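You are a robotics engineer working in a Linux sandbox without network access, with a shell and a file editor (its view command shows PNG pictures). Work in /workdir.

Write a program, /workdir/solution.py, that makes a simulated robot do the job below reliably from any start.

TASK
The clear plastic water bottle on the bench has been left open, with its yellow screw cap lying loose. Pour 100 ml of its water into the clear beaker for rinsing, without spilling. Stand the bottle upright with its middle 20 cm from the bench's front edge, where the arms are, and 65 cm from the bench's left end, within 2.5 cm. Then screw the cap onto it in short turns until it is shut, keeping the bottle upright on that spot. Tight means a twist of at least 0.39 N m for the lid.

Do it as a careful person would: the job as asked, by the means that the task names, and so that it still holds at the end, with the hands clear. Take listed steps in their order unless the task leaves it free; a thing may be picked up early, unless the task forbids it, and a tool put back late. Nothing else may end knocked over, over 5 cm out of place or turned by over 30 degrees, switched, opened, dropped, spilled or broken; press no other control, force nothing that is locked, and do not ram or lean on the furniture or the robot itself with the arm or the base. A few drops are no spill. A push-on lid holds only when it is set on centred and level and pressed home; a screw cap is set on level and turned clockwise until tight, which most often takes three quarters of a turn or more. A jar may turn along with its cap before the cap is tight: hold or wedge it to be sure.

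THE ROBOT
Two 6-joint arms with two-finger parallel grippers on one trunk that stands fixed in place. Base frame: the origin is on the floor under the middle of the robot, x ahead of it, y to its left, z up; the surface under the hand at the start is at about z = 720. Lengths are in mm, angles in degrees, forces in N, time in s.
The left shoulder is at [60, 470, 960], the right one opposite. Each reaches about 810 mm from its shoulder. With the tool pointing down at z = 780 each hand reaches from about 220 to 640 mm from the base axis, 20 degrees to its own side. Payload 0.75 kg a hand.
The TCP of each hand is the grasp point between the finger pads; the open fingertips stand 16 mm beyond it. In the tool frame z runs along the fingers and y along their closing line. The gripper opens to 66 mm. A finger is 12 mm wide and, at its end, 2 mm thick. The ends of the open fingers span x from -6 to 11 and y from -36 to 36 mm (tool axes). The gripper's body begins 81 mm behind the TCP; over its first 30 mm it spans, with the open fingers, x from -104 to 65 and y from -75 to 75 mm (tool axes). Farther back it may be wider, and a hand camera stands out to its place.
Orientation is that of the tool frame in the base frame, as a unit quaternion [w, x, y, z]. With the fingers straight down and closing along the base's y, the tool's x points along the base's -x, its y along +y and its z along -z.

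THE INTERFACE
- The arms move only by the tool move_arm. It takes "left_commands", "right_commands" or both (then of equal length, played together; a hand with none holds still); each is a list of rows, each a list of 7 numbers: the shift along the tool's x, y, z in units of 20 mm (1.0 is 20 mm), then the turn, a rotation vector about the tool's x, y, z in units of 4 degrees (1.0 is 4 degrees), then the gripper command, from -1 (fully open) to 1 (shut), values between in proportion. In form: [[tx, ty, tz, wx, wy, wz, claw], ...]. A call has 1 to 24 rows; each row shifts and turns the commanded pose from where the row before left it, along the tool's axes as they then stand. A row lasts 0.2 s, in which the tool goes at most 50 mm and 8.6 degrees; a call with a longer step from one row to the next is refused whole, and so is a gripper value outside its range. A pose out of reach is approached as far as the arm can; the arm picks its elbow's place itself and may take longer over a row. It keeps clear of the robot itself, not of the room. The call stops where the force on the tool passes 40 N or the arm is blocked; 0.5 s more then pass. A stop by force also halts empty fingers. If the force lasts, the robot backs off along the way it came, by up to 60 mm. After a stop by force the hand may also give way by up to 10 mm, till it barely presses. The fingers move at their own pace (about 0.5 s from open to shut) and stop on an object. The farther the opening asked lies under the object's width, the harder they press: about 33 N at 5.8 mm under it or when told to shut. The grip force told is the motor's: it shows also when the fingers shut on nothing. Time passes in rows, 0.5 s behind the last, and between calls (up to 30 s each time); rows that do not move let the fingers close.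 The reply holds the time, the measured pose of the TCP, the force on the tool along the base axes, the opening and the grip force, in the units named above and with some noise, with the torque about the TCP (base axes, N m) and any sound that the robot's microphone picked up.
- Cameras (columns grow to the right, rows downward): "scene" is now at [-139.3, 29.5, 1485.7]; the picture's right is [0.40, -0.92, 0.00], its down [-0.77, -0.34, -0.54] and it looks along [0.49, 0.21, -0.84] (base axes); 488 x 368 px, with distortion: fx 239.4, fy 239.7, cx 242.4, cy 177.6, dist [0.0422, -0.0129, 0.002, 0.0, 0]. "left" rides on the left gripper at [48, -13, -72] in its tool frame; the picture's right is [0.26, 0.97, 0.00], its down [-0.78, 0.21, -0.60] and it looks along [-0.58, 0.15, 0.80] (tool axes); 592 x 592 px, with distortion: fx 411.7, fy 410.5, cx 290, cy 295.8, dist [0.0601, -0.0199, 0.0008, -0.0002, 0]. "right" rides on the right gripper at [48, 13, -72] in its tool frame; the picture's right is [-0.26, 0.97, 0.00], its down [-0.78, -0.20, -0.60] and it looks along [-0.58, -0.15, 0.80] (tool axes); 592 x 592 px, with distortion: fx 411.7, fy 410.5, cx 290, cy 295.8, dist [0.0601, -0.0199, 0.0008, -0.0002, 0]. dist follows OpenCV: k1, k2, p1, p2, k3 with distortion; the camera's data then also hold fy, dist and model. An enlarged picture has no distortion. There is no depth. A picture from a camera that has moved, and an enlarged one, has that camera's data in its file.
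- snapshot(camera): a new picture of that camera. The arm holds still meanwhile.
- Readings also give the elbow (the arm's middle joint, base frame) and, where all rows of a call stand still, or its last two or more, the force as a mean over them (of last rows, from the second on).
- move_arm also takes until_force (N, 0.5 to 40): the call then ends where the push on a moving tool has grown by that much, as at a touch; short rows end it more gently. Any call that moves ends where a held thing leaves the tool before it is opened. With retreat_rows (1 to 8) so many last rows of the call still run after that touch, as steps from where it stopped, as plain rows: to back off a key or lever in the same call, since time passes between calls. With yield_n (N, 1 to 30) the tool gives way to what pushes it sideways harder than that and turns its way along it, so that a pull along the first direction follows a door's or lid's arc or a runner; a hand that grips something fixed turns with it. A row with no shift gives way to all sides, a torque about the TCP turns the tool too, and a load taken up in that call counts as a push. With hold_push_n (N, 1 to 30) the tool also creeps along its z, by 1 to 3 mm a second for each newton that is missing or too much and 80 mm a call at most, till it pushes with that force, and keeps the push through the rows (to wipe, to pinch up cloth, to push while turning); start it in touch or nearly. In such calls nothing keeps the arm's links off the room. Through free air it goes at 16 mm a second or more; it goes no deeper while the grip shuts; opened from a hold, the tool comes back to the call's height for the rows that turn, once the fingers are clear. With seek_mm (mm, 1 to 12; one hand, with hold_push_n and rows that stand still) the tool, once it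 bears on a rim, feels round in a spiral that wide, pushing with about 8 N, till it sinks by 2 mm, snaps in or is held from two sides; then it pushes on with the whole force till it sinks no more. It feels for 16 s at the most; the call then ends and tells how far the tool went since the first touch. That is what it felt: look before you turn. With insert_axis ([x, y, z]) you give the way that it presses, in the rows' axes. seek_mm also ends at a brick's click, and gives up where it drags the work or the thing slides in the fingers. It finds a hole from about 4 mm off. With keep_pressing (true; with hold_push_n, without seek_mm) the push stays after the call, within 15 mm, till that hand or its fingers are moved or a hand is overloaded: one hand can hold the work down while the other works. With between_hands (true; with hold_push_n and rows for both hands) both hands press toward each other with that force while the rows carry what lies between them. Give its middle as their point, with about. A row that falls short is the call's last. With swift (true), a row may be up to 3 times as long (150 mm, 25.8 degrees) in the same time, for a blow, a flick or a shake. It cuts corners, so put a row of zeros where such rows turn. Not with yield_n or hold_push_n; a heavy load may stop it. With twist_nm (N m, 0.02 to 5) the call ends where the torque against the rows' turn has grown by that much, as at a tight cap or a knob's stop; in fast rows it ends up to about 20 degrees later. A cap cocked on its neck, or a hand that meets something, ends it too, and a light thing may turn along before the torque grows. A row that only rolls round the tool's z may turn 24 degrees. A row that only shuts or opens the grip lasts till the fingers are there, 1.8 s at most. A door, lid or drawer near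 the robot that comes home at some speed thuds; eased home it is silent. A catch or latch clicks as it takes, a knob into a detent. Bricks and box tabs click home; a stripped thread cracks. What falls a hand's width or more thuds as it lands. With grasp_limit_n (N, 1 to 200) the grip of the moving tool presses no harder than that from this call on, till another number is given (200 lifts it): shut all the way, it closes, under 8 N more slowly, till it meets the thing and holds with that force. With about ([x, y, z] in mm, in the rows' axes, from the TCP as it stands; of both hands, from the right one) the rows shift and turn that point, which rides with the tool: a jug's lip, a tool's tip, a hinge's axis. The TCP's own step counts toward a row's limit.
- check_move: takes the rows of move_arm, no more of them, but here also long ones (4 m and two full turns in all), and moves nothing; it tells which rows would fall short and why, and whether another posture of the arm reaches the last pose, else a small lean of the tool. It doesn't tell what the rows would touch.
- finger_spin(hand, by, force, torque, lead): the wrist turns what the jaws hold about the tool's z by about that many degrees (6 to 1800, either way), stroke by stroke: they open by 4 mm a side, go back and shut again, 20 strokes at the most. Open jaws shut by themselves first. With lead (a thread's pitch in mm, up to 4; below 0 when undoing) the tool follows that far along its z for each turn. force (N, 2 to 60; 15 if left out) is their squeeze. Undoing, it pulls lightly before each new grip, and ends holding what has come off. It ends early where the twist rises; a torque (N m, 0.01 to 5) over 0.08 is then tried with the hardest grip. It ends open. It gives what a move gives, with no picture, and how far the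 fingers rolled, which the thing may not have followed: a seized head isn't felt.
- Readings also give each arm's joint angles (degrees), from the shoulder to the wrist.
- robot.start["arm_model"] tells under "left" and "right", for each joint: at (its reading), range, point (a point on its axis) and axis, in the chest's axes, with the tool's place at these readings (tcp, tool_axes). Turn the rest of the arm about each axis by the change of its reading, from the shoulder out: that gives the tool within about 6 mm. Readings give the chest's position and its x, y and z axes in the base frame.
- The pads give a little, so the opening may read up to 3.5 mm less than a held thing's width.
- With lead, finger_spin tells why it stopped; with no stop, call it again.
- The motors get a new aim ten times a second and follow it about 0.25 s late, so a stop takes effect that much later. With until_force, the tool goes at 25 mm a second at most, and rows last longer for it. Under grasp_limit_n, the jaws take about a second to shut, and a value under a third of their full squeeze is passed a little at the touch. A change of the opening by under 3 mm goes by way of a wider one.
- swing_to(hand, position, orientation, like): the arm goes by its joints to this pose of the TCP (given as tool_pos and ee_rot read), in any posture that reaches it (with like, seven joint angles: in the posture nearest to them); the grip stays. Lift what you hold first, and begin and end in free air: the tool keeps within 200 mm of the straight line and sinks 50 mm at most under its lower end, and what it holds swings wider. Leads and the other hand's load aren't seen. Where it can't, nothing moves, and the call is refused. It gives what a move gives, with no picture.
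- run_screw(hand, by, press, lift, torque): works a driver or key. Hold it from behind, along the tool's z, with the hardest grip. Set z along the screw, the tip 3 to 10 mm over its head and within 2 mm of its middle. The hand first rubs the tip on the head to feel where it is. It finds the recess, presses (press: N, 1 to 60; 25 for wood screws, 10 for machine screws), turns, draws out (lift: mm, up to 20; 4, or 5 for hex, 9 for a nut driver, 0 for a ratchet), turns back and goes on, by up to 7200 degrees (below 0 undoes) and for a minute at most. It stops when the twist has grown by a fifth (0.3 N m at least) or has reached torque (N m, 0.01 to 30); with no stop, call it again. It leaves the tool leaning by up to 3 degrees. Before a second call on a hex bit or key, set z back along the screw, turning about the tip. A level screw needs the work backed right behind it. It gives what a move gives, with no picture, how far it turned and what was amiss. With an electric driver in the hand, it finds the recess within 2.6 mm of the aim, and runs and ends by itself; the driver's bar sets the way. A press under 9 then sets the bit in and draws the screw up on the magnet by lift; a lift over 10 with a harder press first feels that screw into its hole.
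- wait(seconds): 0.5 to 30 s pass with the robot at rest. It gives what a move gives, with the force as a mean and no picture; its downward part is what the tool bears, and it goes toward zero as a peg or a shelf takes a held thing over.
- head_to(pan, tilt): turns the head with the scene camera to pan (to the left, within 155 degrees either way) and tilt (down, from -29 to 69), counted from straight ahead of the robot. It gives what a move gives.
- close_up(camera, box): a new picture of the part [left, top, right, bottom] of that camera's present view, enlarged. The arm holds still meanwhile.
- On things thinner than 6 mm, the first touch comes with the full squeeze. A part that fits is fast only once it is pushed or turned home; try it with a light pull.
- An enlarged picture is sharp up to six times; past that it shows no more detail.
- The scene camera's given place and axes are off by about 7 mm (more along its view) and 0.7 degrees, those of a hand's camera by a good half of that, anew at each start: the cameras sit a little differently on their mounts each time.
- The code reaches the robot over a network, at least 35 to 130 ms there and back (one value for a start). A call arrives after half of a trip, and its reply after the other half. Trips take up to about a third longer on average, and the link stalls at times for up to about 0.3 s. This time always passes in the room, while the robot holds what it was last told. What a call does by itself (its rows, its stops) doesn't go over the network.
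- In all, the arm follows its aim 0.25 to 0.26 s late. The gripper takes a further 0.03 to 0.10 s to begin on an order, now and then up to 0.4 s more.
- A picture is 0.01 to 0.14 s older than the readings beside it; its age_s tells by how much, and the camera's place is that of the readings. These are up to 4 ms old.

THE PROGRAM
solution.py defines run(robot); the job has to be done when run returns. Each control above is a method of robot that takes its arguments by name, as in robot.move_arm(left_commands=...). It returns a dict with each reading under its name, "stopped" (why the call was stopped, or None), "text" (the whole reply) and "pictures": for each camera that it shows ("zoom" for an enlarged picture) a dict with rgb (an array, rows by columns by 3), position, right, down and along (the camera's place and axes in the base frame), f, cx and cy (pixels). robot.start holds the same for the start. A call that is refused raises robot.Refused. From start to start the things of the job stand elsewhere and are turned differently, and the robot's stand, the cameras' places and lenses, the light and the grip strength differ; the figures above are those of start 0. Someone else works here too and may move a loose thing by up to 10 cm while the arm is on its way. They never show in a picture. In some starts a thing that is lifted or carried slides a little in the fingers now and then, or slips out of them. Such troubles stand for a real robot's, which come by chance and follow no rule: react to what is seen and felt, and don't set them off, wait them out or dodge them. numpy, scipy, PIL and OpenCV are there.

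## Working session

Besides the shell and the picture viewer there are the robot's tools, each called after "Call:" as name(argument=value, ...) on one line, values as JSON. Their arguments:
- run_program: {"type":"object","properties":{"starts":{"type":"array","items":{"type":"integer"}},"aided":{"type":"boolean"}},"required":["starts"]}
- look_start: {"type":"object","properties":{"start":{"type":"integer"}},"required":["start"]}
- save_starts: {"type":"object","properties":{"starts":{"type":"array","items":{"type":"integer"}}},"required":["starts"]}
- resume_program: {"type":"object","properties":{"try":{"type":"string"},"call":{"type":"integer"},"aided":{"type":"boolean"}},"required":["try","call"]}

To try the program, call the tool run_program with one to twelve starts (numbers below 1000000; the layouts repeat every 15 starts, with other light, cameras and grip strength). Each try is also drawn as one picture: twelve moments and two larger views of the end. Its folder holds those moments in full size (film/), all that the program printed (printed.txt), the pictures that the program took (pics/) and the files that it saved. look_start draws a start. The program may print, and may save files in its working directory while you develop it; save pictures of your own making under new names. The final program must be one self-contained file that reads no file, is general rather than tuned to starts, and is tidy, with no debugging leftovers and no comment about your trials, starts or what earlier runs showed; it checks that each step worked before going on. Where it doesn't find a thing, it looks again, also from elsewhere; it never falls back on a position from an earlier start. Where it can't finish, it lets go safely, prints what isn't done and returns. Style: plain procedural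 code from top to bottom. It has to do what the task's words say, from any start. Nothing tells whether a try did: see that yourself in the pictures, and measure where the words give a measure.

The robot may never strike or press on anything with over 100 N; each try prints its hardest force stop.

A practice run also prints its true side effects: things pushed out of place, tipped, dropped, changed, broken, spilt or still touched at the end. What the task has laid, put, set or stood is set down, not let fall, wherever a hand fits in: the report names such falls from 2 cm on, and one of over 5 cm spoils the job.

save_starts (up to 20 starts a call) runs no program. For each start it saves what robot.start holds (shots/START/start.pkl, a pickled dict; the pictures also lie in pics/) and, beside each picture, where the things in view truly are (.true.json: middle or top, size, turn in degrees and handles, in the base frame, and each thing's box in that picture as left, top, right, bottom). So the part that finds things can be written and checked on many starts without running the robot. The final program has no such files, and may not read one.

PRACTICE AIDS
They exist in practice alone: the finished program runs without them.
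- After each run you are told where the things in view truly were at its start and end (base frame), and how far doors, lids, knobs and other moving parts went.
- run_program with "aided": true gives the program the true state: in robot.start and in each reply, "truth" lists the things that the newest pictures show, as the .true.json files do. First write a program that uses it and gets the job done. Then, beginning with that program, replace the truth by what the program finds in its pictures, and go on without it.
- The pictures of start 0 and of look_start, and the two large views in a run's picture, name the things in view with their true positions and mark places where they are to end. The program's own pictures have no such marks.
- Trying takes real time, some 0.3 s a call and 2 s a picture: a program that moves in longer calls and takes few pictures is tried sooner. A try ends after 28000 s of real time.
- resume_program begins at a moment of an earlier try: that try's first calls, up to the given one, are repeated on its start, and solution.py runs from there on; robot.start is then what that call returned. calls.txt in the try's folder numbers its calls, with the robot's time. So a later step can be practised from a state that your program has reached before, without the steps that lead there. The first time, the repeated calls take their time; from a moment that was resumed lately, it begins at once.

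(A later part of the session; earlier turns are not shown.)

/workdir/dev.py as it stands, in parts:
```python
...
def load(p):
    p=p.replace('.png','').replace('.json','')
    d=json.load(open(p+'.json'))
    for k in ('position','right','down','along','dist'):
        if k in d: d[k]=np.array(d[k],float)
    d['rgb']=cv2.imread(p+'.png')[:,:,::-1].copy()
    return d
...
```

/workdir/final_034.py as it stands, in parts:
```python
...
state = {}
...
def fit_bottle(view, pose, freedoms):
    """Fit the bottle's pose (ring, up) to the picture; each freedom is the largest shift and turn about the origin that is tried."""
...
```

View /workdir/runs/035_start178/film.png

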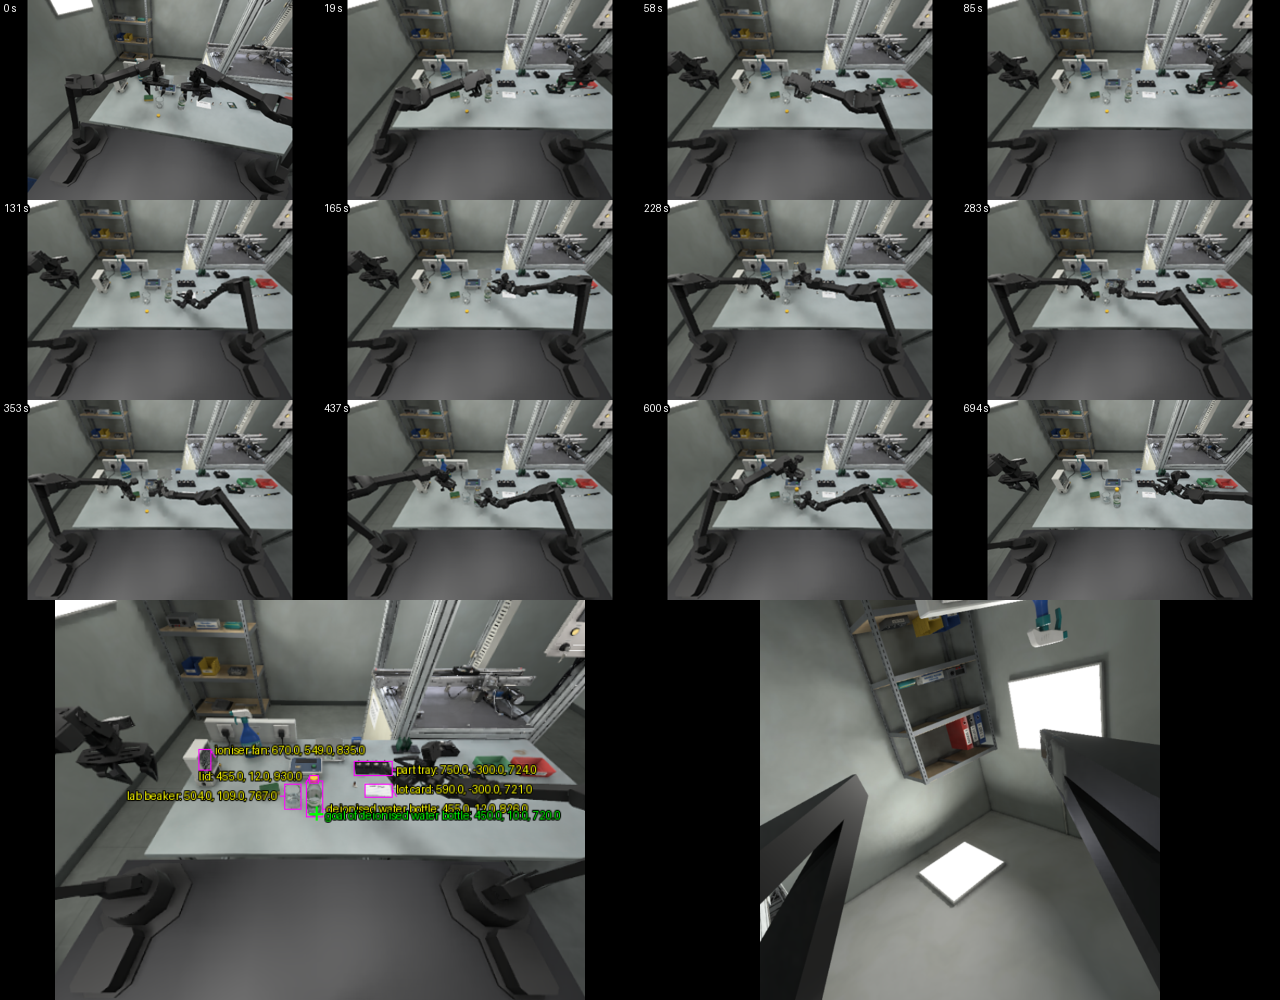

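```bash
cd /workdir && sed -n 112,140p runs/035_start178/calls.txt | tr '\n' ';'; cmp solution.py final_034.py && cmp solution.py runs/035_start178/solution.py && echo same
```

```text
112 148.7 s move_arm;113 149.5 s move_arm;114 150.9 s move_arm;115 151.7 s move_arm;116 152.8 s wait;117 152.8 s snapshot;118 156.6 s move_arm;119 157.7 s move_arm;120 158.5 s move_arm;121 159.3 s move_arm;122 160.9 s move_arm;123 161.6 s move_arm;124 162.5 s move_arm;125 163.3 s move_arm;126 164.1 s move_arm;127 164.8 s move_arm;128 165.7 s move_arm;129 166.5 s move_arm;130 167.3 s move_arm;131 168.2 s move_arm;132 169.7 s move_arm;133 171.2 s move_arm;134 172.6 s move_arm;135 172.6 s close_up;136 172.8 s close_up;137 173.0 s close_up;138 173.1 s close_up;139 174.0 s swing_to;140 177.0 s move_arm;same
```

View /workdir/pics/lv_035.png

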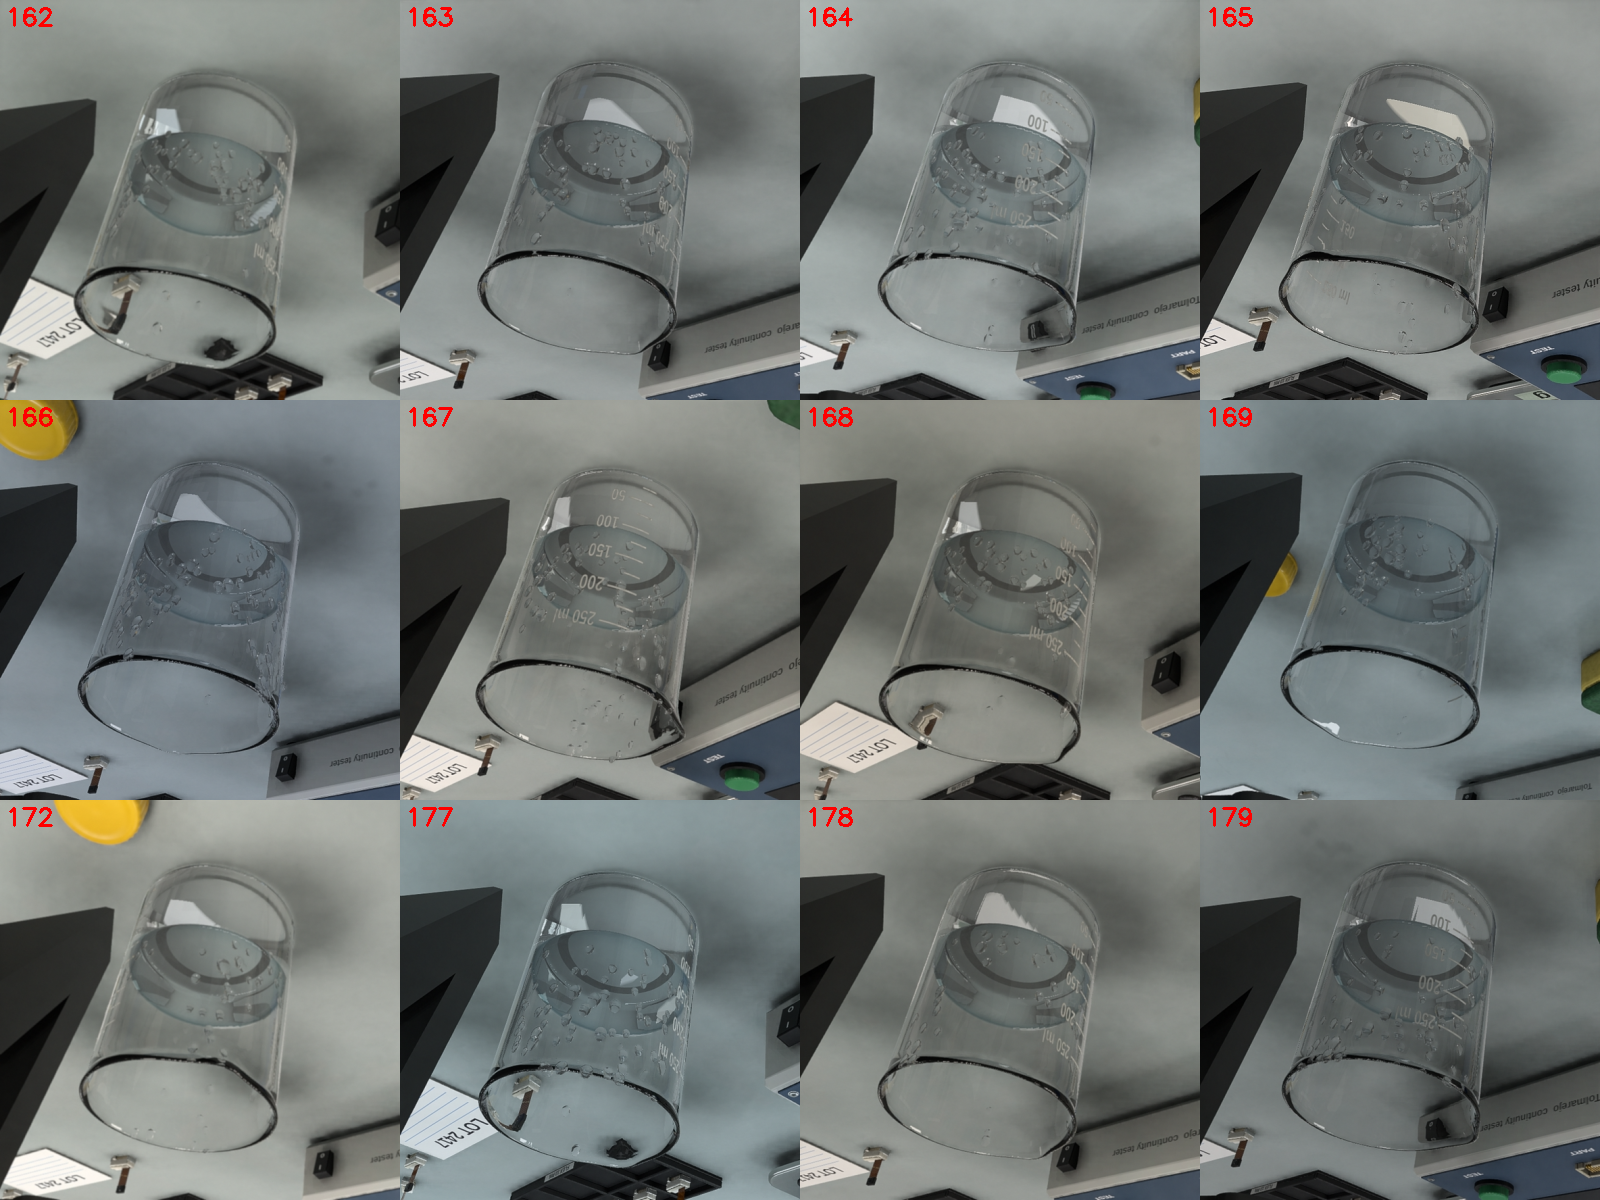

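```bash
cd /workdir && cat > solution.py <<'E'
def run(robot):
    print(robot.start['stopped'])
    print(robot.start['text'][:900])
E
```

```text
(no output)
```

Call:
resume_program(try="035_start178", call=118)

```text
start 178: the program ran to its end; ended at 157 s after 0 calls; force stops 0; side effects: water bottle is still touched; picture: runs/036_start178/film.png
truly, at the start (base frame, mm): deionised water bottle middle [516.0, -88.0, 826.0], turned -118.0 degrees; lab beaker middle [504.0, 109.0, 767.0], turned 169.0 degrees; bench top top [610.0, -320.0, 720.0], turned -90.0 degrees; lid middle [390.0, 100.0, 726.0], turned -90.0 degrees; sponge middle [570.0, 230.0, 735.0]; creased connector part middle [609.0, -190.0, 736.0], turned -105.0 degrees; lot card middle [590.0, -300.0, 721.0], turned -95.0 degrees; tester switch middle [657.0, 0.0, 746.0], turned to -12.0 degrees (shut -12.0, open 12.0); tester socket contacts middle [698.0, 100.0, 773.0], slid to -0.0 (shut 0.0, open 2.0)
truly, at the end (base frame, mm): deionised water bottle middle [527.0, -74.0, 828.0], turned -114.0 degrees; lab beaker middle [504.0, 109.0, 767.0], turned 169.0 degrees; bench top top [610.0, -320.0, 720.0], turned -90.0 degrees; tester switch middle [657.0, 0.0, 746.0], turned to -12.0 degrees (shut -12.0, open 12.0); test button middle [700.0, 18.0, 776.0], slid to -0.0 (shut 0.0, open 3.0); lid middle [390.0, 100.0, 726.0], turned -90.0 degrees; tester socket contacts middle [698.0, 100.0, 773.0], slid to -0.0 (shut 0.0, open 2.0); lot card middle [590.0, -300.0, 721.0], turned -95.0 degrees; continuity tester middle [720.0, 60.0, 748.0], turned -90.0 degrees; sponge middle [570.0, 230.0, 735.0]; part tray middle [750.0, -300.0, 724.0], turned -90.0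 degrees; ioniser fan middle [670.0, 549.0, 835.0], turned to -0.0 degrees (shut 0.0, open 360.0); parts scale middle [900.0, -70.0, 729.0], turned -90.0 degrees; bench ioniser middle [670.0, 547.0, 812.0], turned -90.0 degrees
truly, parts that move: tester switch turns from -12 (shut) to 12 (open) degrees: -12 at the start, -12 to -12 on the way, -12 at the end; tester socket contacts slides from 0 (shut) to 2 (open) mm: -0 at the start, -0 to -0 on the way, -0 at the end; ioniser fan turns from 0 (shut) to 360 (open) degrees: -0 at the start, -0 to -0 on the way, -0 at the end; test button slides from 0 (shut) to 3 (open) mm: -0 at the start, -0 to -0 on the way, -0 at the end; parts scale tare button slides from 0 (shut) to 2 (open) mm: -0 at the start, -0 to -0 on the way, -0 at the end
stopped in row 15 (right hand): the held thing left the tool; the commanded pose is now the measured one
t: 156.6
left_tool_pos: [326.0, 499.7, 1069.4]
left_ee_rot: [0.08, -0.053, 0.995, -0.005]
left_force: [-4.8, -1.1, -5.7]
left_wrist_torque: [0.05, -0.34, -0.02]
left_gripper_width: 66.1
left_gripper_force: 0.1
left_joint angles: [-7.3, -23.3, 0.0, 111.8, 1.3, 82.4, -1.3]
left_elbow: [-2.2, 460.6, 1260.0]
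right_tool_pos: [525.9, -102.2, 945.0]
right_ee_rot: [0.566, -0.304, 0.7, 0.311]
right_force: [-2.1, -2.4, 5.5]
right_wrist_torque: [-0.36, 0.17, -0.12]
right_gripper_width: 0.1
right_gripper_force: 23.7
right_joint angles: [31.5, 28.9, 0.0, 107.1, -32.6, -40.5, 27.6]
right_elbow: [230.0, -367.0, 1195.3]
right joints allow a turn about the tool's z of: [140.0, -200.0]
chest position: [-0.1, 0.0, 960.0]
chest axes: [[1.0, 0.0, 0.0], [0.0, 1.0, 0.0], [0.0, 0.0, 1.0]]
head pan, tilt: [0.0, 48.1]
stopped in row 15 (right hand): the held thing left the tool; the commanded pose is now the meas
```

```bash
cd /workdir && cp final_034.py solution.py && cmp solution.py runs/035_start178/solution.py && echo restored && cat > t92.py <<'E'
import glob, json, sys, numpy as np, cv2
import solution as S
for d in sorted(glob.glob('runs/034_*')+glob.glob('runs/035_*')):
    seq=[];grip=None;most=0;S.state['cap on']=False
    files=[j for j in sorted(glob.glob(d+'/pics/*_right.json')) if int(j.split('/')[-1][:3])>95]
    cams=[json.load(open(j)) for j in files]
    lifted=False;lifts=0
    for j,c in zip(files,cams):
        z=c['position'][2]
        R=np.array([[-0.26,0.97,0],[-0.78,-0.20,-0.60],[-0.58,-0.15,0.80]]).T; u,_,v=np.linalg.svd(R); R=u@v
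        view=dict(rgb=cv2.imread(j[:-5]+'.png')[...,::-1].copy(),p=np.array([48.,13,-72]),R=R,dist=np.array(c.get('dist',np.zeros(5)),float),
                  K=np.array([[c['f'],0,c['cx']],[0,c.get('fy',c['f']),c['cy']],[0,0,1]]))
        if z>900 and not lifted:
            lifted=True;lifts+=1;pose=(np.array([-93.,0,-16]),np.array([-0.985,0,-0.174]));seq.append('|')
        if z<830: lifted=False
        if lifted:
            fits=[S.fit_bottle(view,(pose[0]-by*pose[1],pose[1]),np.diag([24,0,12,0,10,0])[[0,2,4]]) for by in (0,35,65)]
            pose,sc=max(fits,key=lambda f:f[1]); s=np.linalg.norm(pose[0]-[-93,0,-16])
            if seq[-1]=='|' or abs(s-last)>5: seq.append('%.0f'%s); last=s
    print(d[5:],lifts,' '.join(seq))
E
python3 t92.py; python3 - <<'E'
import glob,json,cv2,numpy as np
d='/workdir/runs/035_start172/pics/'
fs=[f for f in sorted(glob.glob(d+'*.png')) if 84<int(f.split('/')[-1][:3])<215 and 'right' not in f]
print([f.split('/')[-1] for f in fs])
ims=[]
for f in fs[:16]:
    im=cv2.resize(cv2.imread(f),(320,280),interpolation=cv2.INTER_AREA); cv2.putText(im,f.split('/')[-1][:-4],(5,20),0,0.6,(0,0,255),2); ims.append(im)
while len(ims)%4: ims.append(ims[0]*0)
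cv2.imwrite('/workdir/pics/m172.png',np.vstack([np.hstack(ims[i:i+4]) for i in range(0,len(ims),4)]))
E
```

```text
restored
034_start150 1 | 5 11
034_start151 1 | 1
034_start152 1 | 42
034_start153 1 | 6
034_start154 1 | 9 4
034_start155 1 | 21 11
034_start156 1 | 2 9
034_start157 1 | 5
034_start158 1 | 5
034_start159 1 | 5
034_start160 1 | 3 16 3
034_start161 1 | 14 7
035_start162 1 | 6
035_start163 1 | 3
035_start164 1 | 2
035_start165 1 | 0 6
035_start166 1 | 7
035_start167 1 | 12 3 9 23 9
035_start168 1 | 3
035_start169 1 | 3 11 16
035_start172 1 | 22 17
035_start177 1 | 7
035_start178 1 | 2 10
035_start179 1 | 7
['085_zoom.png', '087_zoom.png', '088_zoom.png', '089_zoom.png', '097_left.png', '101_left.png', '104_left.png', '142_left.png', '153_zoom.png', '154_zoom.png', '163_left.png', '164_zoom.png', '176_zoom.png', '182_zoom.png', '188_zoom.png', '193_zoom.png', '199_zoom.png', '205_zoom.png', '210_zoom.png']
```

```bash
cd /workdir && cat > t92.py <<'E'
import glob, json, sys, numpy as np, cv2
import solution as S
R=np.array([[-0.26,0.97,0],[-0.78,-0.20,-0.60],[-0.58,-0.15,0.80]]).T; u,_,v=np.linalg.svd(R); R=u@v
def view(j):
    c=json.load(open(j))
    return dict(rgb=cv2.imread(j[:-5]+'.png')[...,::-1].copy(),p=np.array([48.,13,-72]),R=R,dist=np.array(c.get('dist',np.zeros(5)),float),
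                K=np.array([[c['f'],0,c['cx']],[0,c.get('fy',c['f']),c['cy']],[0,0,1]]))
S.state['cap on']=False
for d in sorted(glob.glob('runs/034_*')+glob.glob('runs/035_*')):
    files=[j for j in sorted(glob.glob(d+'/pics/*_right.json')) if int(j.split('/')[-1][:3])>95]
    zs=[json.load(open(j))['position'][2] for j in files]
    lifted=False;seq=[]
    for i,(j,z) in enumerate(zip(files,zs)):
        if z>900 and not lifted:
            lifted=True; w=view(files[i-1]); fits=[]
            for pitch in (0,10,20):
                up=np.array([-np.cos(np.radians(pitch)),0,-np.sin(np.radians(pitch))])
                fits.append(S.fit_bottle(w,(94.5*up,up),np.diag([8,8,8,0,0,0])[:3]))
            pose,sc=max(fits,key=lambda f:f[1]); base=pose[0]; seq.append('|(%.1f)'%sc); last=-99
        if z<850 and lifted and i>0 and zs[i-1]>900 and z<840: lifted=False
        if lifted:
            w=view(j)
            fits=[S.fit_bottle(w,(pose[0]-by*pose[1],pose[1]),np.diag([24,0,12,0,10,0])[[0,2,4]]) for by in (0,35,65)]
            pose,sc=max(fits,key=lambda f:f[1]); s=np.linalg.norm(pose[0]-base)
            if abs(s-last)>5: seq.append('%.0f'%s); last=s
    print(d[5:],' '.join(seq))
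E
python3 t92.py
```

```text
034_start150 |(1.8) 0 14
034_start151 |(1.4) 1
034_start152 |(1.4) 1
034_start153 |(1.5) 2
034_start154 |(1.9) 1 6 11 19
034_start155 |(1.2) 1
034_start156 |(1.6) 6 13
034_start157 |(1.3) 1
034_start158 |(1.4) 3
034_start159 |(1.5) 1
034_start160 |(1.2) 5
034_start161 |(1.5) 0 6 15
035_start162 |(1.7) 0
035_start163 |(1.5) 1
035_start164 |(1.3) 2
035_start165 |(1.3) 2
035_start166 |(1.5) 1
035_start167 |(1.2) 0 7
035_start168 |(1.4) 2
035_start169 |(1.5) 3 8
035_start172 |(1.1) 1
035_start177 |(1.5) 1
035_start178 |(1.5) 0 6
035_start179 |(1.8) 1
```

View /workdir/pics/m172.png

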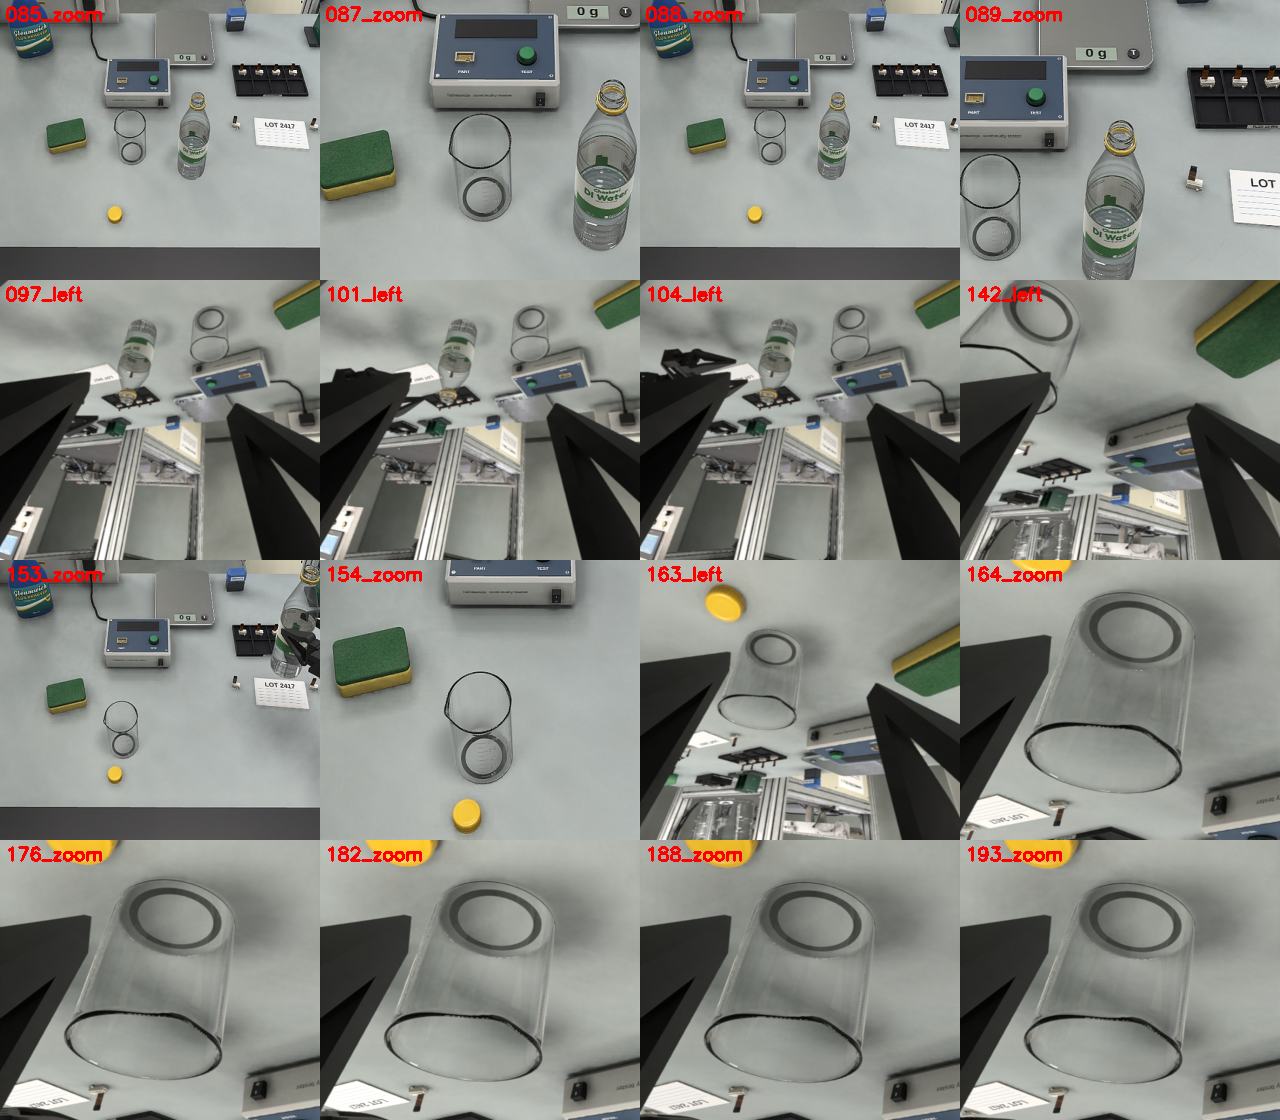

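```bash
cd /workdir && cmp solution.py runs/034_start150/solution.py && cmp solution.py runs/035_start179/solution.py && python3 -m py_compile solution.py && echo "identical to tested" && grep -c "" solution.py && grep -nE "DEV|note\(|tell\(|keep\(|truth|open\(|pickle" solution.py; tail -32 solution.py
```

```text
identical to tested
1377
def attempt(step, tries=6):
    """Do a step; where it fails, make room and do it again."""
    for _ in range(tries):
        try:
            step()
            return True
        except Trouble as trouble:
            print(f'{step.__name__}: {trouble}')
            if step is not make_room:
                attempt(make_room, 2)
    return False


def begin(robot):
    state.update({'robot': robot, 'reading': robot.start, 'grip': {hand: OPEN for hand in SIDE}, 'held': {},
                  'ml': 0.0, 'cap on': False, 'turned': 0.0,
                  'errors': {hand: np.zeros(12) for hand in SIDE}, 'mounts': {camera: np.zeros(6) for camera in (*SIDE, 'scene')}})
    state['command'] = {hand: read_pose(hand) for hand in SIDE}


def run(robot):
    begin(robot)
    job = [(survey, 'look round the bench'), (pour, 'pour the water'), (stand_and_cap, 'stand the bottle on its spot and set the cap on'),
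           (tighten, 'screw the cap tight'), (leave_bottle, 'leave the bottle on its spot')]
    while job and attempt(job[0][0]):
        job.pop(0)
    if job:
        for step in (put_cap_back, withdraw_left, put_bottle_back, withdraw_right):
            attempt(step, 2)
        print('Not done:', '; '.join(words for _, words in job))
    else:
        print(f"Poured {state['ml']:.0f} ml; the bottle stands shut on its spot.")
```

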